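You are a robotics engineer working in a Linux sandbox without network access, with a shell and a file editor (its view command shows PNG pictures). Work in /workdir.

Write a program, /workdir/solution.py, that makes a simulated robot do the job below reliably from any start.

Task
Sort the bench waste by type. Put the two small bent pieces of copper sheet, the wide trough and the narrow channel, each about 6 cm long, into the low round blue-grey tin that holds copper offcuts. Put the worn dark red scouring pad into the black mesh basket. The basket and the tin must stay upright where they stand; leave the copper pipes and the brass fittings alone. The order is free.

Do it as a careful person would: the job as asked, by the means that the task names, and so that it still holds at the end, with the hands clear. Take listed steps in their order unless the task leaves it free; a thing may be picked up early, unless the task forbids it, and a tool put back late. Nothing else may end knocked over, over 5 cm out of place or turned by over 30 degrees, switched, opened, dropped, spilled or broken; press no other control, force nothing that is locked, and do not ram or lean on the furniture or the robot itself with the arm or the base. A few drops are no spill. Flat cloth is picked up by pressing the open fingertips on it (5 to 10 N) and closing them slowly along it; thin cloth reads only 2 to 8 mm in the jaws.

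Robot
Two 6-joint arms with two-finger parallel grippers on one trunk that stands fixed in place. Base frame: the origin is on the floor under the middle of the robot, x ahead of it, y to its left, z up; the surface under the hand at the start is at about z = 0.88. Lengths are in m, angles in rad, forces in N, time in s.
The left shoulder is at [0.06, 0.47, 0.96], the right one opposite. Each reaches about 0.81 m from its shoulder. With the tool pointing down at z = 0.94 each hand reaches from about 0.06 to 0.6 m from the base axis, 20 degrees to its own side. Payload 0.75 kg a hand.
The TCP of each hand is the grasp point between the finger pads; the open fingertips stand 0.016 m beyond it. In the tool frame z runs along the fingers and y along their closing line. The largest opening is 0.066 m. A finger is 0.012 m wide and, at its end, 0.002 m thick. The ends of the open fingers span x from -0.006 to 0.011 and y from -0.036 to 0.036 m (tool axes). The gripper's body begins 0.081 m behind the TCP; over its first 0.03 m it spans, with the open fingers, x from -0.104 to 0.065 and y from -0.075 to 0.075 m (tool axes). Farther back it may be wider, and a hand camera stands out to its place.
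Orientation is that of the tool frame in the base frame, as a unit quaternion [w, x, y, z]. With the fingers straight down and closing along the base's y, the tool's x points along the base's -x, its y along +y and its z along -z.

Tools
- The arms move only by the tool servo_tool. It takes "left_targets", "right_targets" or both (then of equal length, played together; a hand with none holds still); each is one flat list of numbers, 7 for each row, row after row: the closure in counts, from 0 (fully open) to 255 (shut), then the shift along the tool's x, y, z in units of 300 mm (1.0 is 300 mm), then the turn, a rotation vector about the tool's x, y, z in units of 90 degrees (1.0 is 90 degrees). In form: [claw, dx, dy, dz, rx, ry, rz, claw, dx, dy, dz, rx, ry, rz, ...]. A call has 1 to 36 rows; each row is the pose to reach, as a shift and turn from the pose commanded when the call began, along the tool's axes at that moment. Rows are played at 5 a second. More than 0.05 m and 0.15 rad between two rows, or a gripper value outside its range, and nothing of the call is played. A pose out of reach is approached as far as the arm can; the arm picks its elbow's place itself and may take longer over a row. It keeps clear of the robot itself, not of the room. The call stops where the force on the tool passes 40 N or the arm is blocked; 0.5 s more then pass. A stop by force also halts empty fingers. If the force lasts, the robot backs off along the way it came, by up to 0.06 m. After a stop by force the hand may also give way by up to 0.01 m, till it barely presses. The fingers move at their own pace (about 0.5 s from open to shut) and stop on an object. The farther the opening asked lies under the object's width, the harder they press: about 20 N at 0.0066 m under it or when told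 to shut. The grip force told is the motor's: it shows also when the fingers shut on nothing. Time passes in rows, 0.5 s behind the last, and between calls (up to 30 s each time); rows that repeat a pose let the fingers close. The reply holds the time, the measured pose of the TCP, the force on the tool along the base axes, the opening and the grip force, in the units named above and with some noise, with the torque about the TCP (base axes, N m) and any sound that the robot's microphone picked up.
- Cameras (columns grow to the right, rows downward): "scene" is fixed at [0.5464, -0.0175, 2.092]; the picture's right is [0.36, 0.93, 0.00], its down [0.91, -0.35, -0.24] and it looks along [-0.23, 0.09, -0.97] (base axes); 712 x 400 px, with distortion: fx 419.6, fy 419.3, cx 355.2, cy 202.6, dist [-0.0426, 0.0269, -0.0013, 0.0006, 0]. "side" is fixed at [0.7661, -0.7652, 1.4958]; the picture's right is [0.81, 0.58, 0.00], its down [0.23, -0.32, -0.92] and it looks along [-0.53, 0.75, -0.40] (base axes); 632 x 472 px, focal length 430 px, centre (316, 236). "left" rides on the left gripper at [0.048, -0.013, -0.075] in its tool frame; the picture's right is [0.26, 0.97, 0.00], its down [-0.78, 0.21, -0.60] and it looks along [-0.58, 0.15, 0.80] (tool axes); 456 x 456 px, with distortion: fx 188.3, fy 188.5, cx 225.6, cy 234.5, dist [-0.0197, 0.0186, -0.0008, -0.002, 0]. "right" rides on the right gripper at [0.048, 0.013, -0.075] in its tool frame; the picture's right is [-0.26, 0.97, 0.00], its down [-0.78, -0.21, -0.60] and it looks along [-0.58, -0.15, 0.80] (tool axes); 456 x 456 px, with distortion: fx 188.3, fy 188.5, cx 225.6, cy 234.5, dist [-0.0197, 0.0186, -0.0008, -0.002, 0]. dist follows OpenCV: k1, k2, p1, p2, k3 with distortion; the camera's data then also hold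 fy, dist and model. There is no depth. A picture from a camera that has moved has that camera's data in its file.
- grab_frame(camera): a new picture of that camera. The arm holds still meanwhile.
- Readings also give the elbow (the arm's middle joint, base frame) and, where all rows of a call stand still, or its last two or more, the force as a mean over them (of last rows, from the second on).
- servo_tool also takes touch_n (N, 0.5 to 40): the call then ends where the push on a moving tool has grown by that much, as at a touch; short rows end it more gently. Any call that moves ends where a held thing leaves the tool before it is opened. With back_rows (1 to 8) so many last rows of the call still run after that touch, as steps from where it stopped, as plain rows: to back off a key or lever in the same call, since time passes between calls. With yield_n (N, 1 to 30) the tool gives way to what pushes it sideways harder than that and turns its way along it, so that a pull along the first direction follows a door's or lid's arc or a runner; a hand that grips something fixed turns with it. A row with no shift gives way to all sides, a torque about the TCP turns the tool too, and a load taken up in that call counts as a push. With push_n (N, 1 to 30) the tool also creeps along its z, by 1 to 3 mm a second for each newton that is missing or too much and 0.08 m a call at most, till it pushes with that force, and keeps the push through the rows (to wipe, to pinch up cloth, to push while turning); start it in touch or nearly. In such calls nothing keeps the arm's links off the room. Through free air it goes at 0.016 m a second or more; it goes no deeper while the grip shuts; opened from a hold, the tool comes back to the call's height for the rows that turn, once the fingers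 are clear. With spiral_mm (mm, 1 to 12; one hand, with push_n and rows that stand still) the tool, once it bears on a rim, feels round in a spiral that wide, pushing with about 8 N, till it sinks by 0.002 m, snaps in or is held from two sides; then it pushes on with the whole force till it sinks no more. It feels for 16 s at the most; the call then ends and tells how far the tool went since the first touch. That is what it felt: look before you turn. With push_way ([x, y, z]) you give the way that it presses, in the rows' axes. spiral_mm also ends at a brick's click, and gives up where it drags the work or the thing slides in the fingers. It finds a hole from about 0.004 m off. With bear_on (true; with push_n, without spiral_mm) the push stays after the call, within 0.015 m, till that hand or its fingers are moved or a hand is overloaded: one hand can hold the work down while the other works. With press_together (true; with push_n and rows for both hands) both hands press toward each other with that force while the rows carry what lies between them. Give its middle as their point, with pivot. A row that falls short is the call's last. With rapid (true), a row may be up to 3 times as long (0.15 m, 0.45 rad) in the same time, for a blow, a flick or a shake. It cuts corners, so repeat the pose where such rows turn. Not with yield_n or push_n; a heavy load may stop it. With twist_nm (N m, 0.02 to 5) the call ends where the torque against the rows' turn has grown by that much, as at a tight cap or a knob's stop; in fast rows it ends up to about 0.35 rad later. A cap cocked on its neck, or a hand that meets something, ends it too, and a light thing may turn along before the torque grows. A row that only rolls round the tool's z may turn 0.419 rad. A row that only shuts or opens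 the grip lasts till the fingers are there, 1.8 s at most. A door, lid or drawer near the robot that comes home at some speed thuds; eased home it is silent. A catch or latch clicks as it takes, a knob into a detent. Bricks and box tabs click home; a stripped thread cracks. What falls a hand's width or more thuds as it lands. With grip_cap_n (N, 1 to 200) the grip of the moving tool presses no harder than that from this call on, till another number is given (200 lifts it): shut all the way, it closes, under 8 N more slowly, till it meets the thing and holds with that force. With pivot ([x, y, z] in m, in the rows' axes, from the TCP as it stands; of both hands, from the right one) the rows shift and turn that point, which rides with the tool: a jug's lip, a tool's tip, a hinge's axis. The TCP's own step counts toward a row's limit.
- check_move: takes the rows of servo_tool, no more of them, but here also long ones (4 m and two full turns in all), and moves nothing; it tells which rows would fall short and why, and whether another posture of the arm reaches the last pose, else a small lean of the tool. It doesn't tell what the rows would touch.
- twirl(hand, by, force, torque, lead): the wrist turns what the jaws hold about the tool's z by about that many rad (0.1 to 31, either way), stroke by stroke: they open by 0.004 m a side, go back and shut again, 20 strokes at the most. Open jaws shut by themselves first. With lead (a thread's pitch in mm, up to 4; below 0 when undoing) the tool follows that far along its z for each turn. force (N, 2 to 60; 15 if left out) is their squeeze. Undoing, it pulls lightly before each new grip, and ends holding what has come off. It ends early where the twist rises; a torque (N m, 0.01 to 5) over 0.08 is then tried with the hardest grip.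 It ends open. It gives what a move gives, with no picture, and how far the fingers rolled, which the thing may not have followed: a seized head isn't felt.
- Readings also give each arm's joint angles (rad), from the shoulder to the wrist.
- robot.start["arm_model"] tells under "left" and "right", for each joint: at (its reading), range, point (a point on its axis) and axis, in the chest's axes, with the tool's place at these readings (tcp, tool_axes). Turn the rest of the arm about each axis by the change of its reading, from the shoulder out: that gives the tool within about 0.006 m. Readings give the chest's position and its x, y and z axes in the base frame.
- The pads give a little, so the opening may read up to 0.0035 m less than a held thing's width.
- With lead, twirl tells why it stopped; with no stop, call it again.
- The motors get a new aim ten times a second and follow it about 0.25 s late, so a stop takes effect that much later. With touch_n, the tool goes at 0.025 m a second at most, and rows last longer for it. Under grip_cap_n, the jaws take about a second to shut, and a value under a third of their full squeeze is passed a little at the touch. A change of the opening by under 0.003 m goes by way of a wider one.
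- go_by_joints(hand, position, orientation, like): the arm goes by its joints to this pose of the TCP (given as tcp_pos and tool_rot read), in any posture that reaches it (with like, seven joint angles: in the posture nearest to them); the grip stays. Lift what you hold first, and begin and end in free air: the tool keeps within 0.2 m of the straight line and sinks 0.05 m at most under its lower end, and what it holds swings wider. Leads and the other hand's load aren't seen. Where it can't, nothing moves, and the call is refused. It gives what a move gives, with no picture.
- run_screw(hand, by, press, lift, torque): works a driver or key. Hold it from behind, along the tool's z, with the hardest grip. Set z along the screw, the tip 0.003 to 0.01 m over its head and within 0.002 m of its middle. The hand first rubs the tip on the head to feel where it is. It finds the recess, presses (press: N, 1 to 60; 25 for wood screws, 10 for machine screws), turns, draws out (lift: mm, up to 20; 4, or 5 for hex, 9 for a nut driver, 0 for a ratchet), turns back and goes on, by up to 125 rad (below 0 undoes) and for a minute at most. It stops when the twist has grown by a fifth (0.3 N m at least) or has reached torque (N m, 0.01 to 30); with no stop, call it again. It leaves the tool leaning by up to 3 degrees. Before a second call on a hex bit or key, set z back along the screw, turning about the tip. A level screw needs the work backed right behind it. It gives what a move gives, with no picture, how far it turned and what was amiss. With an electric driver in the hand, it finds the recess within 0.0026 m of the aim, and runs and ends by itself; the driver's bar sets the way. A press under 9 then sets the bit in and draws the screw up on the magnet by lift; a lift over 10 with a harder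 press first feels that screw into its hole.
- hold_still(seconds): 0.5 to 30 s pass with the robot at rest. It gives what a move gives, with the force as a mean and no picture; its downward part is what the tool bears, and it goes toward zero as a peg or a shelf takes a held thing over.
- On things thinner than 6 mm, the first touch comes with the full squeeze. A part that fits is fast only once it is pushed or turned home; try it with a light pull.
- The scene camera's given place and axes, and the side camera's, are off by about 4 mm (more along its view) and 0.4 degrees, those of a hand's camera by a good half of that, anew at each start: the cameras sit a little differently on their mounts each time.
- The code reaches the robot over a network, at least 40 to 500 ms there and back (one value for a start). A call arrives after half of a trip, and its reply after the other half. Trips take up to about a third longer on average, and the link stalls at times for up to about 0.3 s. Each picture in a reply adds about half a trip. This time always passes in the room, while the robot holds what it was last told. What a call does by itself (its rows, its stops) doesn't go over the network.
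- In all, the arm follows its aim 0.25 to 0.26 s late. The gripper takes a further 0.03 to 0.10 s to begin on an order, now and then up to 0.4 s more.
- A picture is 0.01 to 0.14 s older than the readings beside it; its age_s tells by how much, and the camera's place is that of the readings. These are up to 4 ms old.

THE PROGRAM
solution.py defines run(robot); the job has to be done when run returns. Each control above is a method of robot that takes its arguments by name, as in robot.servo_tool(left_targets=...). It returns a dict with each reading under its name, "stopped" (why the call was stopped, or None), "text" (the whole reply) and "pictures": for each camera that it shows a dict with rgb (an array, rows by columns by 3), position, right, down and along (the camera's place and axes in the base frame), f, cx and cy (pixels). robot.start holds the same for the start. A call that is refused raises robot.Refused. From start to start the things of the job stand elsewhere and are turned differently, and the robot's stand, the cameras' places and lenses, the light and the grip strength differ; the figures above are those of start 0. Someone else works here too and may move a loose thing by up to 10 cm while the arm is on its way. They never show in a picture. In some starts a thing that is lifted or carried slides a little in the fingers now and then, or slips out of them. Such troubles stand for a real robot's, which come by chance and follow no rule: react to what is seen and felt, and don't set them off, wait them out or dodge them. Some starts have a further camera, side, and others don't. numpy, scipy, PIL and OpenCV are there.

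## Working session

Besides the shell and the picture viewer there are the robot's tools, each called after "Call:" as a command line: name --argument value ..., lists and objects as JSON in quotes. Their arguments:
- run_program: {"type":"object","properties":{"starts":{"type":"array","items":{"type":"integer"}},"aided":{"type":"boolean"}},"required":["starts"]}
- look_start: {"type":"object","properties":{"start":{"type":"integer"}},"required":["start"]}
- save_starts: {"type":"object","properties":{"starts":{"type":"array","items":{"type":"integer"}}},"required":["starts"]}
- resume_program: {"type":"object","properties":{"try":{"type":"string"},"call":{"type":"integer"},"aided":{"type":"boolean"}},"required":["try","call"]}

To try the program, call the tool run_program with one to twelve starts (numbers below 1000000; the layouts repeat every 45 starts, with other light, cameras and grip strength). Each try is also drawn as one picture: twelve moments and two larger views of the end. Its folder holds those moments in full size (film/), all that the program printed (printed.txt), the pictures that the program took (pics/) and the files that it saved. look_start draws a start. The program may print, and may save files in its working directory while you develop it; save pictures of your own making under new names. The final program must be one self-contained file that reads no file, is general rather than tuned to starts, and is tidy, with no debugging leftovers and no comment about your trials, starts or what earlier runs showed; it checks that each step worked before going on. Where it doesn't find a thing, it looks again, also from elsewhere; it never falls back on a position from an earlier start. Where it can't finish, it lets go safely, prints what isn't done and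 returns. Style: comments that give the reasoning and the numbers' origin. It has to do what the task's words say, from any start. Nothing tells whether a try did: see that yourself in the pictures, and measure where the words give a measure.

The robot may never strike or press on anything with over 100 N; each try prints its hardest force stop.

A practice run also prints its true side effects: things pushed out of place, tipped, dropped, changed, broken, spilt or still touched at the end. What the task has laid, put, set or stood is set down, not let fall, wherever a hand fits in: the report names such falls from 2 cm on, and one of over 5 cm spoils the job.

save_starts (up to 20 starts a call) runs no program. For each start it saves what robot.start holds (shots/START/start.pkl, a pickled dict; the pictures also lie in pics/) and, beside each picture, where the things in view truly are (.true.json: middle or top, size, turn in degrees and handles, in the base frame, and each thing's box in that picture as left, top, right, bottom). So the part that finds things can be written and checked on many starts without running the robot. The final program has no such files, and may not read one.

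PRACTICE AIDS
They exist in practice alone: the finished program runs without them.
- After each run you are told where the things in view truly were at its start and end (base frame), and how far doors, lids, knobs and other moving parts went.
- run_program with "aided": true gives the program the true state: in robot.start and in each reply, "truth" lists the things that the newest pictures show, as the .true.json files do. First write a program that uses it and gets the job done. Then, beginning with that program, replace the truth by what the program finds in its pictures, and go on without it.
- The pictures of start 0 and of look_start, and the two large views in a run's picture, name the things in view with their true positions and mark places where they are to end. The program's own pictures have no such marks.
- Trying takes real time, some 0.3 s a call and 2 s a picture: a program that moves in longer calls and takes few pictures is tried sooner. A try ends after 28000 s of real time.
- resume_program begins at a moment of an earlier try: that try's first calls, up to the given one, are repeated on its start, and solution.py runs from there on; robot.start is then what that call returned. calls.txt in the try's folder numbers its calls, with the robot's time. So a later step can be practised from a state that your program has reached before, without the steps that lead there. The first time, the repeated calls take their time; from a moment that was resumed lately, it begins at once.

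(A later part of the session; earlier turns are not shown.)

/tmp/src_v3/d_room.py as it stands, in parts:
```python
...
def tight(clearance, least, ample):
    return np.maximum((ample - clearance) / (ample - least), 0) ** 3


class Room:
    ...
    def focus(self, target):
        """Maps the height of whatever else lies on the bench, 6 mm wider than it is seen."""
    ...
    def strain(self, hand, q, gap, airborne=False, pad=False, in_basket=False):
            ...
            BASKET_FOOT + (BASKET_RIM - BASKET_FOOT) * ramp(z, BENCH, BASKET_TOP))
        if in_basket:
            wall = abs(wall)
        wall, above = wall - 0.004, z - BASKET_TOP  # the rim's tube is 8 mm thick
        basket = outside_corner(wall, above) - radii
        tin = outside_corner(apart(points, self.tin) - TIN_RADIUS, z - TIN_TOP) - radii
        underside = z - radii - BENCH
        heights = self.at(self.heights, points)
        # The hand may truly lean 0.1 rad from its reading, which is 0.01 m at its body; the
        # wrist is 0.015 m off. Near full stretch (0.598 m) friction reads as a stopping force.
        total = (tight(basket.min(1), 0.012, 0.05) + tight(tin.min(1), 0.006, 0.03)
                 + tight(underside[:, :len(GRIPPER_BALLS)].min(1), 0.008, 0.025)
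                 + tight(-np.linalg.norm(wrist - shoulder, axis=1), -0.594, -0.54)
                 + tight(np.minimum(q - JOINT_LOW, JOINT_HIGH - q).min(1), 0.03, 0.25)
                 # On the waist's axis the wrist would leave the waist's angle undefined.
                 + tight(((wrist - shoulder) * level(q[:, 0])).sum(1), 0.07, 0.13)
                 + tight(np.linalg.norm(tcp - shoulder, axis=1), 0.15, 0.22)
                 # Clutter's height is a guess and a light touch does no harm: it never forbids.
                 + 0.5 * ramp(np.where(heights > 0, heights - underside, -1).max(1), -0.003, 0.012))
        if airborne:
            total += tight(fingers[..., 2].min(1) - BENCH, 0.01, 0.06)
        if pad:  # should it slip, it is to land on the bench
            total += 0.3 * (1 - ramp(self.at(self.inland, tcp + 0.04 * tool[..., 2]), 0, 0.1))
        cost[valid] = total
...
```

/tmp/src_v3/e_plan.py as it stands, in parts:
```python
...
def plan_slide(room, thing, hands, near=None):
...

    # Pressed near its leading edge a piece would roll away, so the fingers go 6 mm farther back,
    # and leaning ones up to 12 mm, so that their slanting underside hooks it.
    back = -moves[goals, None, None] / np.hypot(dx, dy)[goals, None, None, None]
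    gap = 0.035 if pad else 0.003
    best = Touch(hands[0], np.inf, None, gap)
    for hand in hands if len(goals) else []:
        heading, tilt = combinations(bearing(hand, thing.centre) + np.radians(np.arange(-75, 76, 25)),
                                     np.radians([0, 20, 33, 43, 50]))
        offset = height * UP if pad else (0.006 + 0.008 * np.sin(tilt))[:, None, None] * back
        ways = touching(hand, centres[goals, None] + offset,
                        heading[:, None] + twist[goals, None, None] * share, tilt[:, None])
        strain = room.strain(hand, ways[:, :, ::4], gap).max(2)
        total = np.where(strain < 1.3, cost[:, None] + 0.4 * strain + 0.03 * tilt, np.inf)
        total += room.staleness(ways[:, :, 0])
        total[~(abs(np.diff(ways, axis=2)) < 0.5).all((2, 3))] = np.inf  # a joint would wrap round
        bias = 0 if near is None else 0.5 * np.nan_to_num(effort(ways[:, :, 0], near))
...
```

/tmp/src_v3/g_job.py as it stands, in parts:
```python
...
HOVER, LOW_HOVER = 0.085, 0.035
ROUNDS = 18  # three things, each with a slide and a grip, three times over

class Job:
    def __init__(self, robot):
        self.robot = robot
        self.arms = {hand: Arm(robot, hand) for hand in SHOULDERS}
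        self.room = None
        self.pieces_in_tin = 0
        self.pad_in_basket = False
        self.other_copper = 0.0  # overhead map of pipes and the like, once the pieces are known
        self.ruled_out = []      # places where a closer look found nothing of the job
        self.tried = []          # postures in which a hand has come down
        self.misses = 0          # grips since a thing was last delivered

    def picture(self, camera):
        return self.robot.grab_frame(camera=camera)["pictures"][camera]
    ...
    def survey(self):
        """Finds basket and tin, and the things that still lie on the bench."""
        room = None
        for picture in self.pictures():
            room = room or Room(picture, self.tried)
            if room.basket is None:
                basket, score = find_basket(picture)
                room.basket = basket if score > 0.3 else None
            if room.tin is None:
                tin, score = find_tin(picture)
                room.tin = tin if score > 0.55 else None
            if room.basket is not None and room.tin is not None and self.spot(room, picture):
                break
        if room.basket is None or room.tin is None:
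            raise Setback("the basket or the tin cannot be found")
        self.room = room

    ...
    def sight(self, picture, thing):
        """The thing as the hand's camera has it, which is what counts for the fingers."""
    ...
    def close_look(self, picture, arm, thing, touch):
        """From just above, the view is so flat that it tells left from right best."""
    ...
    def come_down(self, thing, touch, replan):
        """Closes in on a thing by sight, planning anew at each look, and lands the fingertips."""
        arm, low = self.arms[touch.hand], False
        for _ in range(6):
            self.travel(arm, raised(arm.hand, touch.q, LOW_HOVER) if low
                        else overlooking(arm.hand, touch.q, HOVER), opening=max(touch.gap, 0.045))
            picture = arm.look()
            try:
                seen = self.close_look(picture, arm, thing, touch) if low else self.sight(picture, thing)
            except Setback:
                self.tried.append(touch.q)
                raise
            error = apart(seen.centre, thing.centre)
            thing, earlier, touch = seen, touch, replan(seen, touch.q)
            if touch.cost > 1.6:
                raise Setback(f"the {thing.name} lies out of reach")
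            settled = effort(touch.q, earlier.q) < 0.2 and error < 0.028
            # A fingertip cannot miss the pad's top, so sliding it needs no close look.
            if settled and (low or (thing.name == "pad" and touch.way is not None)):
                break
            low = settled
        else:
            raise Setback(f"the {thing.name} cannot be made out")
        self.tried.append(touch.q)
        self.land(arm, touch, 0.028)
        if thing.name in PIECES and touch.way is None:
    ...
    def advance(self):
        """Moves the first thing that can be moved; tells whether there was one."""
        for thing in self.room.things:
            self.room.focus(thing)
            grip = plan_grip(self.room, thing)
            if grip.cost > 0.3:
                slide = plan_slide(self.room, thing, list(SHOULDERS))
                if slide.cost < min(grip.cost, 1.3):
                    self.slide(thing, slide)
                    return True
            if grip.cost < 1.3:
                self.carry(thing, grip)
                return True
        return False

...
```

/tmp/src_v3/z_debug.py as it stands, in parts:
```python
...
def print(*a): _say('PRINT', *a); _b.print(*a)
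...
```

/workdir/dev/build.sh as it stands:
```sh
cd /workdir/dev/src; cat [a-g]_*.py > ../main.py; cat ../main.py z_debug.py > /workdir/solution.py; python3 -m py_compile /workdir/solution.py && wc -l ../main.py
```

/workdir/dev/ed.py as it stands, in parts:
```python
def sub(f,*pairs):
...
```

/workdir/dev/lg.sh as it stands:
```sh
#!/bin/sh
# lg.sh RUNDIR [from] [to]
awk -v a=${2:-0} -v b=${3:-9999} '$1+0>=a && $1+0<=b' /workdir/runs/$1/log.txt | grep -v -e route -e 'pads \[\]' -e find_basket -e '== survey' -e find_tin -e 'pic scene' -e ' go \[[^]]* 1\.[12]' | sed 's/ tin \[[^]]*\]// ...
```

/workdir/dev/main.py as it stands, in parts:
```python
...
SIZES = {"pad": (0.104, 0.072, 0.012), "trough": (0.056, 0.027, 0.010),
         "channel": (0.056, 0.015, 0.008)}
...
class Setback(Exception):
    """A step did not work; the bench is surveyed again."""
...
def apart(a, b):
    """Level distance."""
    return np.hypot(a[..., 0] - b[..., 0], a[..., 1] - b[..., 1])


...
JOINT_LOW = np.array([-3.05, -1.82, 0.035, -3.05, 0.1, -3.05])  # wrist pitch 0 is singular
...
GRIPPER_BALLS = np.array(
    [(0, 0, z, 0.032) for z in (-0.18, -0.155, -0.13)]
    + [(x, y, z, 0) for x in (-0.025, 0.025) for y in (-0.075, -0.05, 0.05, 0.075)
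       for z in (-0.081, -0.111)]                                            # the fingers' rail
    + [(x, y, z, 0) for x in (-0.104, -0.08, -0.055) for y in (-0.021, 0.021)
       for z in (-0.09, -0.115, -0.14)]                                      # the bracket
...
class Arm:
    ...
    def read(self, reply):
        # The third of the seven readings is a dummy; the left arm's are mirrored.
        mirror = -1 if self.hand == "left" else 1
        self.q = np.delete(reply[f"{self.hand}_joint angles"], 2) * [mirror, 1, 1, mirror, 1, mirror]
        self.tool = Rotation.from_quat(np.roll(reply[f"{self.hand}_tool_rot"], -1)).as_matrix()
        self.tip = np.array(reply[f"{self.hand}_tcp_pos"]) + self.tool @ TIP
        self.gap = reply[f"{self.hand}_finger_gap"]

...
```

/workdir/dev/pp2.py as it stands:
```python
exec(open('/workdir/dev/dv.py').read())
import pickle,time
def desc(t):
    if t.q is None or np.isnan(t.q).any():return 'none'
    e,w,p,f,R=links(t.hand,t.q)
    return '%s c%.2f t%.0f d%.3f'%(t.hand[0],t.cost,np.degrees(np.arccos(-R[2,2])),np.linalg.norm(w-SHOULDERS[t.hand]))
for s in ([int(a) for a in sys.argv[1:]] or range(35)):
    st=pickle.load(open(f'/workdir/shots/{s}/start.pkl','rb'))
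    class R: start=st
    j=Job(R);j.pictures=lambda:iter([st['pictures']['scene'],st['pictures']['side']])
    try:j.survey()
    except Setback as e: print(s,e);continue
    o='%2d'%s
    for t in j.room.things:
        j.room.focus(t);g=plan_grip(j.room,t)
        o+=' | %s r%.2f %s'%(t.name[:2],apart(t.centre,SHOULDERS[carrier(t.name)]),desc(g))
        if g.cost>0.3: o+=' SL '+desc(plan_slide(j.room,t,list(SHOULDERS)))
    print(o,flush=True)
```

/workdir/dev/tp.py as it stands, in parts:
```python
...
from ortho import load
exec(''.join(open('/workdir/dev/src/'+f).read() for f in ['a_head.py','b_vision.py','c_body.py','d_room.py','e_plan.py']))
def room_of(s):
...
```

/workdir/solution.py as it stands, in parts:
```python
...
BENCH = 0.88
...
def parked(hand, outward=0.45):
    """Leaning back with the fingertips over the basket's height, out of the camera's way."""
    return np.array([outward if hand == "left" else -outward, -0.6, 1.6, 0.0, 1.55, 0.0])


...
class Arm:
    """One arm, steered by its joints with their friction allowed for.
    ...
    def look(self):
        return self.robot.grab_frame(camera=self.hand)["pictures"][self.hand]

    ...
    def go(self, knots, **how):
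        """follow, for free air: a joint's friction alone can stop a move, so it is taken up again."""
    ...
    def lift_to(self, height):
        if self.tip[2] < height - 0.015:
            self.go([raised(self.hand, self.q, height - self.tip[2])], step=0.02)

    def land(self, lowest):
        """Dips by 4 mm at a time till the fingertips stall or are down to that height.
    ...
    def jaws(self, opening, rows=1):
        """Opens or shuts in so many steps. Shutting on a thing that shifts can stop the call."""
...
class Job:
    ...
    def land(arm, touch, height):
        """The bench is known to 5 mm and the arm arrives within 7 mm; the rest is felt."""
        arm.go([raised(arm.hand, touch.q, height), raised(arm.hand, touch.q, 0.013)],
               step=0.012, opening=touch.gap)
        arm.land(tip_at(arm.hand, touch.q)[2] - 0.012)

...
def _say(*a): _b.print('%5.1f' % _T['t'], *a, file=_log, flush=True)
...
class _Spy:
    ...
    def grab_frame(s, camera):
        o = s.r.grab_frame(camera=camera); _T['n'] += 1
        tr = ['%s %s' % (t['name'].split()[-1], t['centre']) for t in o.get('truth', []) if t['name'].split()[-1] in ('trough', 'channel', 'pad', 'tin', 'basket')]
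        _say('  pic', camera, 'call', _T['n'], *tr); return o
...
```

```bash
cd /workdir/dev; sed -n 60,72p ../runs/024_start28/calls.txt | cut -c1-120; sh lg.sh 024_start7 | grep -v ' go .* 1\.[0-9]* *\]' | cut -c1-135 | sed -n '/== carry channel/,$p' | grep -v -e 'pic ' -e pieces | head -90
```

```text
60 107.7 s grab_frame
61 113.2 s servo_tool
62 115.2 s servo_tool
63 116.4 s servo_tool
64 121.4 s servo_tool
65 121.5 s grab_frame
66 124.5 s servo_tool
67 124.5 s grab_frame
68 133.4 s servo_tool
69 135.4 s servo_tool
70 135.5 s grab_frame
71 142.8 s servo_tool
72 145.0 s servo_tool
118.8 == carry channel(0.5475 -0.1200 a100 s0.83) Touch(right c0.07 tilt37 hd-270 d0.547 gap0.054)
126.1 r go [ 0.561 -0.15 0.965] err [ 6. -1. -4.] F [-17. -9. -3.] g 0.0539 
126.1 plan_grip Touch(right c0.06 tilt37 hd90 d0.550 gap0.051) 
128.6 r go [ 0.554 -0.113 0.921] err [ 1. -0. 2.] F [-7. -5. 3.] g 0.0512 
128.6 plan_grip Touch(right c0.06 tilt37 hd90 d0.551 gap0.051) 
131.3 r go [ 0.551 -0.114 0.894] err [-2. 0. -3.] F [-1. 0. 6.] g 0.051 
134.6 r land [ 0.551 -0.114 0.893] low 0.872 893.5 893.4 893.4 893.3 893.4 F [-2. -0. 7.]
135.8 r go [ 0.548 -0.128 0.904] err [-4. -4. -2.] F [1. 1. 3.] g 0.0509 
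140.6 r land [ 0.547 -0.129 0.892] low 0.881 904.0 902.5 897.0 892.5 892.5 892.4 892.4 F [ 8. 0. 11.]
143.0 r jaws [ 0.547 -0.128 0.892] F [-8. -4. 3.] g 0.0139 27.6
144.3 STOP call 89 stopped in row 4 (right hand): the held thing left the tool
144.3 r go [ 0.55 -0.128 0.928] err [ -1. -1. -26.] F [-2. 0. 3.] g 0.0 
144.3 PRINT Carrying the channel: stopped in row 4 (right hand): the held thing left the tool
145.4 r go [ 0.55 -0.127 0.955] err [-0. -0. 0.] F [ 9. 3. -6.] g 0.0 
145.4 in_hand [False, -0.025] 
145.4 PRINT Looking again: the channel is not in the hand.
150.9 plan_grip Touch(right c0.17 tilt37 hd80 d0.529 gap0.057) 
150.9 == carry channel(0.5475 -0.1200 a100 s0.85) Touch(right c0.17 tilt37 hd80 d0.529 gap0.057)
157.5 r go [ 0.557 -0.15 0.972] err [ 8. -2. 3.] F [-17. -8. -3.] g 0.057 
157.5 plan_grip Touch(right c0.10 tilt37 hd80 d0.530 gap0.054) 
159.7 r go [ 0.551 -0.114 0.916] err [-2. -1. -3.] F [2. 0. 6.] g 0.0539 
159.7 plan_grip Touch(right c0.12 tilt37 hd80 d0.534 gap0.054) 
166.2 r land [ 0.555 -0.11 0.893] low 0.872 900.3 897.4 892.8 892.7 892.8 892.8 F [-8. -4. 3.]
167.4 r go [ 0.549 -0.125 0.9 ] err [-3. -2. -6.] F [8. 4. 3.] g 0.0539 
172.2 r land [ 0.549 -0.126 0.892] low 0.881 899.8 897.8 895.6 892.5 892.2 892.1 892.1 F [5. 1. 9.]
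174.0 r jaws [ 0.55 -0.126 0.892] F [5. 1. 7.] g 0.0137 29.7
175.3 STOP call 112 stopped in row 4 (right hand): the held thing left the tool
175.3 r go [ 0.551 -0.125 0.913] err [ -3. -1. -42.] F [-3. -1. 4.] g 0.0 
175.3 PRINT Carrying the channel: stopped in row 4 (right hand): the held thing left the tool
176.7 r go [ 0.553 -0.125 0.956] err [-0. -1. 2.] F [ 8. 5. -6.] g 0.0 
176.7 in_hand [False, -0.024] 
176.7 PRINT Looking again: the channel is not in the hand.
182.3 plan_grip Touch(right c0.09 tilt25 hd-110 d0.547 gap0.054) 
182.3 == carry channel(0.5525 -0.1175 a80 s0.78) Touch(right c0.09 tilt25 hd-110 d0.547 gap0.054)
189.8 r go [ 0.563 -0.113 0.967] err [ 5. -2. -2.] F [-17. -10. -2.] g 0.0539 
189.8 plan_grip Touch(right c0.09 tilt25 hd-110 d0.543 gap0.054) 
192.5 r go [ 0.554 -0.121 0.914] err [-3. -1. -4.] F [2. 0. 6.] g 0.0539 
192.5 plan_grip Touch(right c0.09 tilt25 hd-110 d0.547 gap0.054) 
194.8 r go [ 0.563 -0.125 0.899] err [1. 0. 3.] F [-20. -10. -2.] g 0.0539 
200.5 r land [ 0.563 -0.125 0.888] low 0.871 898.6 894.2 892.2 890.3 887.7 887.7 887.6 887.6 F [ 5. 3. 10.]
202.1 r jaws [ 0.564 -0.125 0.887] F [-13. -6. 2.] g 0.0142 29.1
203.5 STOP call 130 stopped in row 4 (right hand): the held thing left the tool
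203.5 r go [ 0.566 -0.124 0.915] err [ -1. -1. -40.] F [-5. -3. 3.] g 0.0 
203.5 PRINT Carrying the channel: stopped in row 4 (right hand): the held thing left the tool
204.7 r go [ 0.568 -0.124 0.957] err [ 0. -0. 2.] F [ 6. 3. -6.] g 0.0 
204.7 in_hand [True, -0.002] 
204.7 == put_in_tin
209.5 tin_below [[ 0.247 -0.239 0.88 ], 0.957] 
209.5 in_hand [False, 0.003] 
211.7 r go [ 0.247 -0.24 0.933] err [0. 2. 2.] F [0. 0. 7.] g 0.0 
214.9 r land [ 0.246 -0.242 0.917] low 0.916 932.6 928.7 924.1 919.7 916.7 F [-1. -1. 5.]
216.5 r jaws [ 0.246 -0.242 0.915] F [-3. -4. 1.] g 0.012 0.1
218.5 r go [ 0.248 -0.241 0.985] err [ 2. 1. -0.] F [ 2. 2. -8.] g 0.012 
221.9 plan_grip Touch(right c0.10 tilt22 hd70 d0.560 gap0.054) 
221.9 == carry channel(0.5550 -0.1200 a80 s0.81) Touch(right c0.10 tilt22 hd70 d0.560 gap0.054)
229.2 r go [ 0.566 -0.115 0.967] err [ 6. -1. -1.] F [-19. -11. -4.] g 0.0541 
229.2 plan_grip Touch(right c0.08 tilt22 hd70 d0.558 gap0.051) 
231.7 r go [ 0.558 -0.118 0.915] err [-1. 1. -3.] F [3. 2. 6.] g 0.051 
231.7 plan_grip Touch(right c0.07 tilt22 hd60 d0.554 gap0.054) 
234.6 r go [ 0.563 -0.123 0.895] err [-0. 0. -1.] F [4. 1. 6.] g 0.0543 
237.8 r land [ 0.562 -0.123 0.887] low 0.870 894.7 887.0 886.9 886.9 887.0 F [-5. -2. 5.]
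239.6 r jaws [ 0.562 -0.123 0.887] F [-8. -6. 4.] g 0.0135 30.1
240.9 STOP call 154 stopped in row 4 (right hand): the held thing left the tool
240.9 r go [ 0.565 -0.122 0.914] err [ -1. -1. -42.] F [-1. -1. 4.] g 0.0001 
240.9 PRINT Carrying the channel: stopped in row 4 (right hand): the held thing left the tool
242.4 r go [ 0.566 -0.122 0.955] err [-0. -2. -1.] F [14. 8. -2.] g 0.0001 
242.4 in_hand [False, -0.013] 
242.4 PRINT Looking again: the channel is not in the hand.
247.8 plan_grip Touch(right c0.06 tilt37 hd60 d0.505 gap0.051) 
247.8 == carry channel(0.5500 -0.1175 a60 s0.81) Touch(right c0.06 tilt37 hd60 d0.505 gap0.051)
254.9 r go [ 0.543 -0.143 0.971] err [ 2. -1. 0.] F [-14. -8. -0.] g 0.0511 
254.9 plan_grip Touch(right c0.06 tilt37 hd60 d0.506 gap0.051) 
257.5 plan_grip Touch(right c0.06 tilt37 hd60 d0.509 gap0.051) 
260.2 r go [ 0.564 -0.117 0.897] err [1. 0. 0.] F [-12. -6. 2.] g 0.0511 
264.2 r land [ 0.565 -0.117 0.89 ] low 0.872 897.1 892.5 889.9 889.9 889.9 890.0 F [-6. -4. 4.]
271.1 r land [ 0.555 -0.126 0.889] low 0.878 900.9 899.6 894.6 891.9 889.5 889.6 889.5 889.5 F [-0. -2. 11.]
273.6 r jaws [ 0.555 -0.125 0.888] F [-6. -4. 5.] g 0.0145 28.7
275.2 r go [ 0.558 -0.124 0.955] err [-0. -1. -0.] F [ 8. 4. -6.] g 0.0145 
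275.2 == put_in_tin
278.1 r go [ 0.257 -0.219 0.969] err [ 0. -1. -1.] F [10. 10. -1.] g 0.0145 
278.1 tin_below [[ 0.243 -0.24 0.88 ], 0.834] 
278.1 in_hand [True, 0.001] 
280.6 r go [ 0.245 -0.239 0.929] err [2. 2. 2.] F [-0. 0. 6.] g 0.0145 
283.9 r land [ 0.244 -0.241 0.913] low 0.913 929.4 925.5 920.2 916.1 913.0 F [-3. -4. 2.]
285.4 r jaws [ 0.244 -0.241 0.912] F [-4. -5. 2.] g 0.0266 0.0
291.3 PRINT All sorted.
291.3 real 416 cpu 33
```

```bash
cd /workdir/dev; cat > gs.py <<'E'
# table of piece grips
import glob,re,sys
import numpy as np
for d in sorted(sum([glob.glob('/workdir/runs/'+a+'*') for a in sys.argv[2:]],[])):
    L=open(d+'/log.txt').read().split('\n');cur=None;tr={}
    def flush(res):
        global cur
        if cur and 'g' in cur and cur['name'].startswith(sys.argv[1]):
            hd=np.radians(cur['hd']);u=np.array([np.cos(hd),np.sin(hd)]);v=np.array([-u[1],u[0]])
            c=min([np.array(tr[k][:2]) for k in('trough','channel') if k in tr],key=lambda c:np.linalg.norm(c-cur['tip'][:2])) if tr else cur['tip'][:2]
            e=(cur['tip'][:2]-c)*1000
            print('%-7s %5.0f %s tilt%3d hd%4d skew%4d d%.3f lands %s  off %5.1f %5.1f  gap %s %s'%(d.split('/')[-1].replace('_start','s'),cur['t'],cur['name'][:2],cur['tilt'],cur['hd'],(cur['hd']-cur['a']+90)%180-90,cur['d'],cur['z'],e@u,e@v,cur['g'],res))
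        cur=None
    for l in L:
        m=re.search(r'([\d.]+) == carry (trough|channel)',l)
        if m:flush('?');cur=dict(t=float(m[1]),name=m[2],z=[])
        if not cur:continue
        if ' pic ' in l and 'g' not in cur:tr.update({k:eval(v) for k,v in re.findall(r'(\w+) (\[[^\]]*\])',l)})
        m=re.search(r'pieces \[\w+\([^a]* a(-?\d+)',l)
        if m:cur['a']=int(m[1])
        m=re.search(r'plan_grip Touch\(\w+ c\S+ tilt(\d+) hd(-?\d+) d(\S+)',l)
        if m:cur.update(tilt=int(m[1]),hd=int(m[2]),d=float(m[3]))
        m=re.search(r'r land \[([^\]]*)\]',l)
        if m:cur['tip']=np.array(m[1].split(),float);cur['z'].append(int(round(cur['tip'][2]*1000))-880)
        m=re.search(r'r jaws .* g (\S+)',l)
        if m:cur.setdefault('g',[]).append(round(float(m[1])*1000,1))
        if 'left the tool' in l:flush('LOST')
        elif 'put_in_tin' in l:flush('ok')
        elif 'Looking again' in l:flush('EMPTY')
E
python3 gs.py ch 015 016 017 018 023 024
```

```text
016s3      94 ch tilt  0 hd  75 skew   0 d0.513 lands [0]  off  -1.0  -0.3  gap [15.0] ok
017s0      93 ch tilt 22 hd   0 skew   0 d0.539 lands [1]  off   3.0  -5.0  gap [15.2] ok
017s1     100 ch tilt 44 hd-260 skew -20 d0.561 lands [-2]  off  -9.8   7.8  gap [15.2] ok
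017s4     121 ch tilt 44 hd  15 skew  10 d0.545 lands [1]  off  -5.2  -7.9  gap [14.9] ok
017s4     226 ch tilt  0 hd-195 skew   0 d0.520 lands [0]  off  -1.5   1.7  gap [15.4] ok
017s5     102 ch tilt 37 hd-255 skew   0 d0.554 lands [7]  off   6.1  -0.6  gap [14.9] ok
017s6     107 ch tilt 12 hd -40 skew   0 d0.544 lands [1]  off   2.7  -1.7  gap [15.1] ok
018s0     103 ch tilt 22 hd   0 skew   0 d0.542 lands [1]  off   4.0  -7.0  gap [15.0] ok
018s13    235 ch tilt 50 hd -10 skew  10 d0.556 lands [7]  off   9.5   3.7  gap [14.2] ok
018s2     223 ch tilt 12 hd -30 skew   0 d0.538 lands [1]  off   1.1  -4.0  gap [14.9] ok
018s5     106 ch tilt 37 hd-255 skew   0 d0.555 lands [10]  off  11.6  -3.1  gap [11.8] LOST
018s5     135 ch tilt 37 hd-270 skew -10 d0.520 lands [7]  off   9.0  -3.0  gap [14.6] ok
018s6     165 ch tilt 12 hd -40 skew   0 d0.543 lands [6]  off   4.5  -5.4  gap [0.0] EMPTY
018s6     313 ch tilt 30 hd -35 skew  10 d0.519 lands [6]  off   7.6  -5.7  gap [0.0] ok
018s6     352 ch tilt 25 hd-225 skew   0 d0.544 lands [1]  off -11.3   5.7  gap [14.7] ok
018s9      99 ch tilt 22 hd -10 skew   0 d0.547 lands [2]  off   5.3  -1.1  gap [14.9] ok
023s10     75 ch tilt 30 hd  75 skew  -5 d0.544 lands [4]  off   7.5   3.0  gap [15.2] ok
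023s18    249 ch tilt  0 hd-230 skew   0 d0.543 lands [1]  off   5.1  -1.7  gap [14.9] ok
023s20    122 ch tilt 22 hd -20 skew   0 d0.529 lands [3]  off   2.1   2.9  gap [14.9] ok
023s27    170 ch tilt  0 hd-195 skew   0 d0.509 lands [-1]  off  -0.5   1.9  gap [14.9] ok
023s7     114 ch tilt 44 hd  80 skew -15 d0.565 lands [14]  off  18.4   5.3  gap [14.9] LOST
023s7     148 ch tilt 50 hd  70 skew  -5 d0.540 lands [15]  off  24.7  -0.6  gap [13.1] ok
023s8     184 ch tilt  0 hd  35 skew   0 d0.522 lands [0]  off   1.8  -6.1  gap [14.3] ok
024s14    207 ch tilt 50 hd  -5 skew  20 d0.559 lands [5]  off   9.7  -7.2  gap [15.1] ok
024s17    213 ch tilt 35 hd-170 skew  10 d0.416 lands [6]  off  -6.8  -3.9  gap [14.3] LOST
024s17    423 ch tilt 35 hd-195 skew -10 d0.430 lands [8]  off  -7.8  -9.3  gap [14.8] ok
024s21    137 ch tilt  0 hd-170 skew   0 d0.545 lands [0]  off  -2.3  -1.6  gap [15.0] ok
024s22    276 ch tilt 37 hd  -5 skew  10 d0.557 lands [3]  off  11.3  -3.0  gap [15.4] ok
024s7     119 ch tilt 37 hd  90 skew   0 d0.551 lands [13, 12]  off   2.0   9.0  gap [13.9] LOST
024s7     151 ch tilt 37 hd  80 skew -10 d0.534 lands [13, 12]  off   2.9   6.6  gap [13.7] LOST
024s7     182 ch tilt 25 hd-110 skew -10 d0.547 lands [8]  off  -5.1   2.4  gap [14.2] LOST
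024s7     222 ch tilt 22 hd  60 skew -10 d0.554 lands [7]  off   5.1   5.2  gap [13.5] LOST
024s7     248 ch tilt 37 hd  60 skew   0 d0.509 lands [10, 9]  off  -1.1   4.0  gap [14.5] ok
```

```bash
cd /workdir/dev; grep -E 'pic right' ../runs/024_start7/log.txt | awk '{print $1,$5,$10,$11,$12,$13}' | tail -22; sed -n '/^11[89]/,/^146/p' ../runs/024_start7/log.txt | head -3 >/dev/null
```

```text
82.4 40 tin [0.252, -0.241, 0.903]
85.1 42 tin [0.252, -0.241, 0.903]
102.9 60 tin [0.252, -0.241, 0.903]
105.9 62 tin [0.252, -0.241, 0.903]
126.1 73 tin [0.252, -0.241, 0.903]
128.6 75 tin [0.252, -0.241, 0.903]
145.4 91 tin [0.252, -0.241, 0.903]
157.5 95 tin [0.252, -0.241, 0.903]
159.7 97 tin [0.252, -0.241, 0.903]
176.7 114 tin [0.252, -0.241, 0.903]
189.8 118 tin [0.252, -0.241, 0.903]
192.5 120 tin [0.252, -0.241, 0.903]
204.7 132 tin [0.252, -0.241, 0.903]
209.5 134 tin [0.252, -0.241, 0.903]
229.2 145 tin [0.252, -0.241, 0.903]
231.7 147 tin [0.252, -0.241, 0.903]
242.4 156 tin [0.252, -0.241, 0.903]
254.9 160 tin [0.252, -0.241, 0.903]
257.5 162 tin [0.252, -0.241, 0.903]
278.1 180 tin [0.252, -0.241, 0.903]
```

```bash
cd /workdir/dev; grep -n -E '^(8[5-9]|10[89]|11[0-2]|12[89]|130|15[2-4]) ' ../runs/024_start7/calls.txt; mkdir -p exp; cat > exp/regrip.py <<'E'

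def _run(robot):
    arm = Arm(robot, 'right'); arm.opening = 0.0
    _say('start', arm.tip, arm.gap)
    arm.look()
    if 'side' in robot.start.get('pictures', {}) or True:
        try: robot.grab_frame(camera='side')
        except Exception as e: _say('noside')
    arm.jaws(arm.gap + 0.006)
    arm.land(arm.tip[2] - 0.008)
    arm.jaws(0.0, rows=2)
    arm.look()
    try:
        arm.lift_to(BENCH + 0.075)
        arm.go([parked('right')])
    except Setback as e: print(e)
    arm.look()
E
sh build.sh; cat exp/regrip.py >> ../solution.py
```

```text
85:85 139.0 s servo_tool
86:86 139.8 s servo_tool
87:87 140.6 s servo_tool
88:88 143.0 s servo_tool
89:89 144.3 s servo_tool
108:108 170.6 s servo_tool
109:109 171.4 s servo_tool
110:110 172.2 s servo_tool
111:111 174.0 s servo_tool
112:112 175.3 s servo_tool
128:128 200.5 s servo_tool
129:129 202.1 s servo_tool
130:130 203.5 s servo_tool
152:152 237.8 s servo_tool
153:153 239.6 s servo_tool
154:154 240.9 s servo_tool
1180 ../main.py
```

Call:
resume_program --try "024_start7" --call 88 --aided true

```text
start 7: the program ran to its end; ended at 157 s after 13 calls; force stops 0; side effects: shield is still touched; picture: runs/025_start7/film.png
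truly, at the start (base frame, m): copper trough middle [0.526, -0.034, 0.884], turned 5.0 degrees; scrap tin middle [0.252, -0.241, 0.903], turned 126.0 degrees; copper channel middle [0.556, -0.131, 0.884], turned 84.0 degrees; scouring pad middle [0.399, -0.067, 0.886]; waste paper basket middle [0.381, 0.228, 1.025], turned 28.0 degrees; wire brush middle [0.26, 0.57, 0.9], turned -88.0 degrees; copper boiler plate middle [0.499, 0.51, 0.883], turned -90.0 degrees; pipe offcut middle [0.238, -0.251, 0.887], turned 126.0 degrees; pipe offcut middle [0.251, -0.241, 0.887], turned 126.0 degrees; pipe offcut middle [0.265, -0.231, 0.887], turned 126.0 degrees; union nut on the bent pipe middle [0.525, -0.314, 0.885], turned -90.0 degrees; steel parts tray middle [0.54, -0.61, 0.891], turned 0.0 degrees; union nut on the gauge pipe middle [0.483, -0.256, 0.886], turned -89.0 degrees; steel cab side middle [0.497, 0.68, 0.881], turned -90.0 degrees; timer dial middle [0.621, 0.536, 0.918], turned to 0.0 degrees (shut 0.0, open 120.0); bent copper pipe middle [0.56, -0.333, 0.887], turned -90.0 degrees
truly, at the end (base frame, m): copper trough middle [0.25, -0.237, 0.894], turned 9.0 degrees; scrap tin middle [0.252, -0.241, 0.903], turned 127.0 degrees; copper channel middle [0.276, -0.583, 1.219], turned -33.0 degrees; scouring pad middle [0.358, 0.267, 0.89]; waste paper basket middle [0.381, 0.228, 1.025], turned 28.0 degrees; wire brush middle [0.26, 0.57, 0.9], turned -88.0 degrees; copper boiler plate middle [0.499, 0.51, 0.883], turned -90.0 degrees; pen middle [0.3, -0.83, 0.885], turned -85.0 degrees; steel cab side middle [0.497, 0.68, 0.881], turned -90.0 degrees; vice jaw middle [0.214, 0.9, 0.948], slid to 0.0 (shut 0.0, open 0.08); steel parts tray middle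 [0.54, -0.61, 0.891], turned 0.0 degrees; index card middle [0.385, -0.815, 0.88], turned -87.0 degrees
truly, parts that move: timer dial turns from 0 (shut) to 120 (open) degrees: 0 at the start, 0 to 0 on the way, 0 at the end; vice jaw slides from 0 (shut) to 80 (open) mm: 0 at the start, 0 to 0 on the way, 0 at the end; pump lever turns from 0 (shut) to 30 (open) degrees: -0 at the start, -0 to -0 on the way, -0 at the end; bath lid turns from 0 (shut) to 105 (open) degrees: -0 at the start, -0 to -0 on the way, -0 at the end; valve adjuster turns from -180 (shut) to 180 (open) degrees: 0 at the start, 0 to 0 on the way, -0 at the end; valve adjuster turns from -180 (shut) to 180 (open) degrees: 0 at the start, 0 to 0 on the way, 0 at the end; valve adjuster turns from -180 (shut) to 180 (open) degrees: -0 at the start, -0 to -0 on the way, -0 at the end; start button slides from 0 (shut) to 3 (open) mm: -0 at the start, -0 to -0 on the way, -0 at the end
```

```bash
cd /workdir; cat runs/025_start7/log.txt | cut -c1-170; ls runs/025_start7/pics; python3 - <<'E'
import cv2,glob,numpy as np
fs=[f for f in sorted(glob.glob('/workdir/runs/025_start7/pics/*right.png'))][-3:]
print(fs)
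cv2.imwrite('/workdir/view/a.png',np.hstack([cv2.resize(cv2.imread(f)[130:290,130:290],None,fx=3,fy=3,interpolation=cv2.INTER_CUBIC) for f in fs]))
E
```

```text
  0.0 start [ 0.547 -0.128  0.892] 0.0147
  0.0   pic right call 1 trough [0.25, -0.237, 0.894] tin [0.252, -0.241, 0.903] channel [0.546, -0.132, 0.884] pad [0.358, 0.267, 0.89] basket [0.381, 0.228, 1.025]
  0.0   pic side call 2 trough [0.25, -0.237, 0.894] tin [0.252, -0.241, 0.903] channel [0.546, -0.132, 0.884] pad [0.358, 0.267, 0.89] basket [0.381, 0.228, 1.025]
144.0 r jaws [ 0.548 -0.128  0.892] F [-8. -3.  3.] g 0.0208 0.1
147.2 r land [ 0.547 -0.128  0.892] low 0.884 891.5 891.6 891.6 891.6 891.6 F [-17.  -7.   2.]
148.6 r jaws [ 0.548 -0.128  0.891] F [14.  3. 11.] g 0.0144 28.0
148.6   pic right call 9 trough [0.25, -0.237, 0.894] tin [0.252, -0.241, 0.903] channel [0.547, -0.131, 0.884] pad [0.358, 0.267, 0.89] basket [0.381, 0.228, 1.025]
150.4 r go [ 0.55  -0.127  0.959] err [-2. -1.  5.] dq [  2. -11.   2.  -9.   7.  -5.] F [24. 11.  1.] g 0.0143 
156.6 r go [ 0.285 -0.577  1.218] err [-1.  2. -4.] dq [ 7. -4. 14. -2.  2.  5.] F [ 8. -2.  9.] g 0.0143 
156.6   pic right call 13 trough [0.25, -0.237, 0.894] tin [0.252, -0.241, 0.903] channel [0.276, -0.583, 1.219] pad [0.358, 0.267, 0.89] basket [0.381, 0.228, 1.025]
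156.6 real 16 cpu 1
109_right.json
109_right.png
110_side.json
110_side.png
118_right.json
118_right.png
123_right.json
123_right.png
['/workdir/runs/025_start7/pics/109_right.png', '/workdir/runs/025_start7/pics/118_right.png', '/workdir/runs/025_start7/pics/123_right.png']
```

View /workdir/view/a.png

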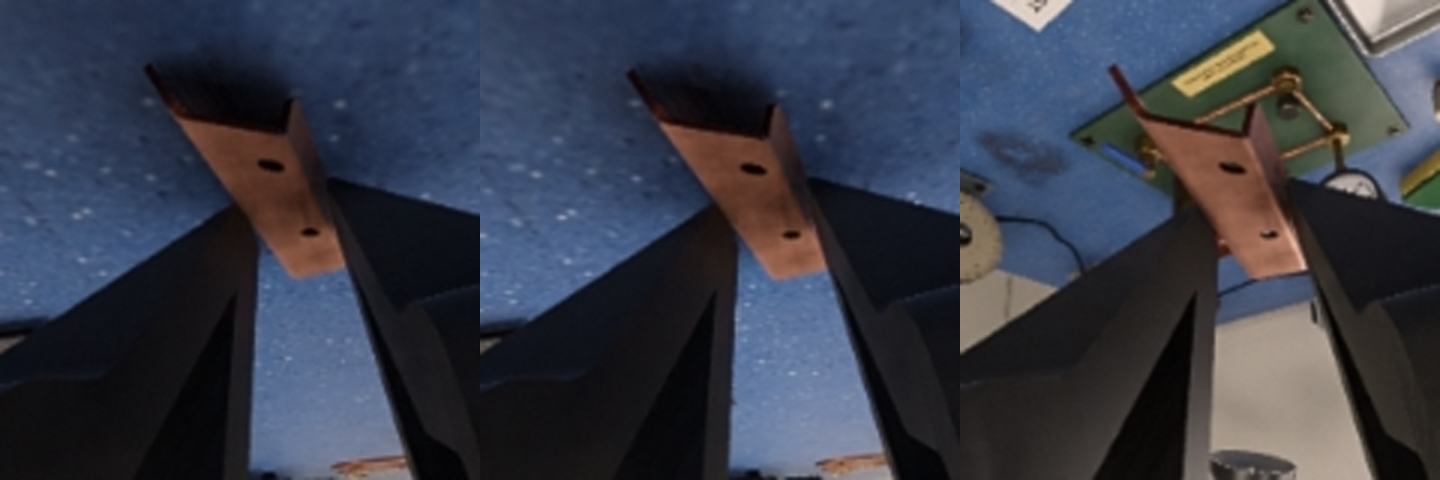

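```bash
cd /workdir/dev; cat > exp/regrip.py <<'E'

def _run(robot):
    arm = Arm(robot, 'right'); arm.opening = 0.0
    _say('start', arm.tip, arm.gap)
    try:
        arm.lift_to(BENCH + 0.075)
        arm.go([parked('right')])
    except Setback as e: print(e)
    arm.look()
E
sh build.sh; cat exp/regrip.py >> ../solution.py
```

```text
1180 ../main.py
```

Call:
resume_program --try "024_start7" --call 88

```text
start 7: the program ran to its end; ended at 150 s after 3 calls; force stops 0; side effects: shield is still touched; picture: runs/026_start7/film.png
truly, at the start (base frame, m): copper trough middle [0.526, -0.034, 0.884], turned 5.0 degrees; scrap tin middle [0.252, -0.241, 0.903], turned 126.0 degrees; copper channel middle [0.556, -0.131, 0.884], turned 84.0 degrees; scouring pad middle [0.399, -0.067, 0.886]; waste paper basket middle [0.381, 0.228, 1.025], turned 28.0 degrees; wire brush middle [0.26, 0.57, 0.9], turned -88.0 degrees; copper boiler plate middle [0.499, 0.51, 0.883], turned -90.0 degrees; pipe offcut middle [0.238, -0.251, 0.887], turned 126.0 degrees; pipe offcut middle [0.251, -0.241, 0.887], turned 126.0 degrees; pipe offcut middle [0.265, -0.231, 0.887], turned 126.0 degrees; union nut on the bent pipe middle [0.525, -0.314, 0.885], turned -90.0 degrees; steel parts tray middle [0.54, -0.61, 0.891], turned 0.0 degrees; union nut on the gauge pipe middle [0.483, -0.256, 0.886], turned -89.0 degrees; steel cab side middle [0.497, 0.68, 0.881], turned -90.0 degrees; timer dial middle [0.621, 0.536, 0.918], turned to 0.0 degrees (shut 0.0, open 120.0); bent copper pipe middle [0.56, -0.333, 0.887], turned -90.0 degrees
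truly, at the end (base frame, m): copper trough middle [0.25, -0.237, 0.894], turned 9.0 degrees; scrap tin middle [0.252, -0.241, 0.903], turned 127.0 degrees; copper channel middle [0.274, -0.584, 1.221], turned -32.0 degrees; scouring pad middle [0.358, 0.267, 0.89]; waste paper basket middle [0.381, 0.228, 1.025], turned 28.0 degrees; wire brush middle [0.26, 0.57, 0.9], turned -88.0 degrees; copper boiler plate middle [0.499, 0.51, 0.883], turned -90.0 degrees; steel cab side middle [0.497, 0.68, 0.881], turned -90.0 degrees; pen middle [0.3, -0.83, 0.885], turned -85.0 degrees; vice jaw middle [0.214, 0.9, 0.948], slid to 0.0 (shut 0.0, open 0.08); index card middle [0.385, -0.815, 0.88], turned -87.0 degrees; steel parts tray middle [0.54, -0.61, 0.891], turned 0.0 degrees
truly, parts that move: timer dial turns from 0 (shut) to 120 (open) degrees: 0 at the start, 0 to 0 on the way, 0 at the end; valve adjuster turns from -180 (shut) to 180 (open) degrees: 0 at the start, 0 to 0 on the way, 0 at the end; valve adjuster turns from -180 (shut) to 180 (open) degrees: -0 at the start, -0 to -0 on the way, -0 at the end; vice jaw slides from 0 (shut) to 80 (open) mm: 0 at the start, 0 to 0 on the way, 0 at the end
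```

```bash
cd /workdir; cat runs/026_start7/log.txt | cut -c1-170
```

```text
  0.0 start [ 0.547 -0.128  0.892] 0.0147
144.1 r go [ 0.55  -0.127  0.958] err [-0. -0.  4.] dq [ 1. -9.  2. -5.  0.  3.] F [12.  4. -5.] g 0.0147 
149.5 r go [ 0.284 -0.578  1.22 ] err [-1.  1. -3.] dq [-7. -4.  9. 10.  3. -2.] F [ 7. -1.  8.] g 0.0147 
149.5   pic right call 3
149.5 real 14 cpu 1
```

```bash
cd /workdir/dev; PYTHONPATH=. python3 - <<'E'
from ed import sub
sub('d_room.py', ('''        # The hand may truly lean 0.1 rad''','''                 + tight(np.minimum(q - JOINT_LOW'''), '''        # The hand may truly lean 0.1 rad from its reading, which is 0.01 m at its body; the
        # wrist is 0.015 m off. Near full stretch (0.606 m) friction reads as a stopping force.
        # A far reach can only miss, so it does not rule a posture out as soon as the rest.
        reach = (tight(underside[:, :len(GRIPPER_BALLS)].min(1), 0.008, 0.025)
                 + tight(-np.linalg.norm(wrist - shoulder, axis=1), -0.594, -0.54))
        total = (tight(basket.min(1), 0.012, 0.05) + tight(tin.min(1), 0.006, 0.03)
                 + np.minimum(reach, 0.6 + 0.3 * reach)
''')
sub('e_plan.py','np.radians([0, 20, 33, 43, 50]))','np.radians([0, 20, 33, 43, 50, 55]))')
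sub('g_job.py','''        """Moves the first thing that can be moved; tells whether there was one."""
        for thing in self.room.things:
            self.room.focus(thing)
''','''        """Moves the first thing that can be moved; tells whether there was one.

        After four turns a thing lets the others go first.
        """
        for thing in sorted(self.room.things, key=lambda thing: self.turns[thing.name] // 4):
            self.turns[thing.name] += 1
            self.room.focus(thing)
''','''        self.misses = 0          # grips since a thing was last delivered
''','''        self.misses = 0          # grips since a thing was last delivered
        self.turns = dict.fromkeys(SIZES, 0)
''',
'''            try:
                seen = self.close_look(picture, arm, thing, touch) if low else self.sight(picture, thing)
            except Setback:
                self.tried.append(touch.q)
                raise
            error = apart(seen.centre, thing.centre)
            thing, earlier, touch = seen, touch, replan(seen, touch.q)
            if touch.cost > 1.6:
                raise Setback(f"the {thing.name} lies out of reach")
''','''            earlier = touch
            try:
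                seen = self.close_look(picture, arm, thing, touch) if low else self.sight(picture, thing)
                touch = replan(seen, touch.q)
                if touch.cost > 1.6:
                    raise Setback(f"the {thing.name} lies out of reach")
            except Setback:
                self.tried.append(earlier.q)
                raise
            thing, error = seen, apart(seen.centre, thing.centre)
''','ROUNDS = 18  # three things, each with a slide and a grip, three times over','ROUNDS = 30  # three things, each with a slide and a grip, five times over',
'room.basket = basket if score > 0.3 else None','room.basket = basket if score > 0.35 else None')
E
sh build.sh; python3 pp2.py 4 13 22 28 18
```

```text
1188 ../main.py
 4 | pa r0.50 l c0.02 t45 d0.385 | tr r0.76 none SL l c0.83 t50 d0.531 | ch r0.68 r c0.14 t44 d0.560
13 | pa r0.70 l c0.15 t45 d0.549 | tr r0.72 r c0.83 t50 d0.582 SL r c0.54 t50 d0.577 | ch r0.64 r c0.15 t44 d0.562
22 | pa r0.44 l c0.02 t45 d0.290 | tr r0.85 none SL l c0.39 t20 d0.524 | ch r0.76 none SL l c0.36 t43 d0.534
28 | pa r0.47 l c0.02 t45 d0.355 | tr r0.74 none SL r c0.96 t55 d0.585 | ch r0.65 r c0.58 t44 d0.552 SL r c0.31 t43 d0.539
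18 | pa r0.72 l c0.45 t50 d0.570 SL r c0.28 t20 d0.534 | tr r0.63 r c0.12 t44 d0.557 | ch r0.65 r c0.62 t50 d0.573 SL r c0.87 t50 d0.518
```

Call:
resume_program --try "024_start28" --call 66 --aided true

```text
start 28: the program ran to its end; ended at 429 s after 141 calls; force stops 0; side effects: none; picture: runs/027_start28/film.png
truly, at the start (base frame, m): copper trough middle [0.527, 0.114, 0.884], turned -118.0 degrees; scrap tin middle [0.372, -0.189, 0.903], turned 13.0 degrees; copper channel middle [0.477, 0.026, 0.884], turned 115.0 degrees; scouring pad middle [0.272, 0.062, 0.886]; waste paper basket middle [0.346, 0.331, 1.025], turned -103.0 degrees; pen middle [0.3, -0.68, 0.885], turned -85.0 degrees; index card middle [0.385, -0.665, 0.88], turned -87.0 degrees; steel parts tray middle [0.54, -0.46, 0.891], turned 0.0 degrees; pump lever middle [0.584, -0.68, 1.033], turned to -0.0 degrees (shut 0.0, open 30.0); pipe offcut middle [0.376, -0.205, 0.887], turned 13.0 degrees; blanking plug middle [0.595, -0.585, 0.916], turned -90.0 degrees; copper boiler plate middle [0.499, 0.66, 0.883], turned -90.0 degrees; pipe offcut middle [0.372, -0.188, 0.887], turned 13.0 degrees; wire brush middle [0.26, 0.72, 0.9], turned -88.0 degrees; pipe offcut middle [0.368, -0.172, 0.887], turned 13.0 degrees; rubber stamp middle [0.37, -0.8, 0.919], turned -80.0 degrees
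truly, at the end (base frame, m): copper trough middle [0.527, 0.114, 0.884], turned -118.0 degrees; scrap tin middle [0.372, -0.189, 0.903], turned 13.0 degrees; copper channel middle [0.373, -0.192, 0.892], turned 175.0 degrees; scouring pad middle [0.359, 0.362, 0.89]; waste paper basket middle [0.347, 0.33, 1.025], turned -103.0 degrees; wire brush middle [0.26, 0.72, 0.9], turned -88.0 degrees; pen middle [0.3, -0.68, 0.885], turned -85.0 degrees; index card middle [0.385, -0.665, 0.88], turned -87.0 degrees; rubber stamp middle [0.37, -0.8, 0.919], turned -80.0 degrees; copper boiler plate middle [0.499, 0.66, 0.883], turned -90.0 degrees
truly, parts that move: pump lever turns from 0 (shut) to 30 (open) degrees: -0 at the start, -0 to -0 on the way, -0 at the end; timer dial turns from 0 (shut) to 120 (open) degrees: 0 at the start, 0 to 0 on the way, 0 at the end; bath lid turns from 0 (shut) to 105 (open) degrees: -0 at the start, -0 to -0 on the way, -0 at the end; valve adjuster turns from -180 (shut) to 180 (open) degrees: -0 at the start, -0 to -0 on the way, -0 at the end; valve adjuster turns from -180 (shut) to 180 (open) degrees: 0 at the start, 0 to 0 on the way, 0 at the end; valve adjuster turns from -180 (shut) to 180 (open) degrees: -0 at the start, -0 to -0 on the way, -0 at the end
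Looking again: the pad is not in the hand.
Looking again: the trough lies out of reach.
Looking again: the trough lies out of reach.
Looking again: the trough lies out of reach.
Looking again: the trough lies out of reach.
Looking again: the trough lies out of reach.
Looking again: the trough lies out of reach.
Not done: the trough still lies on the bench.
```

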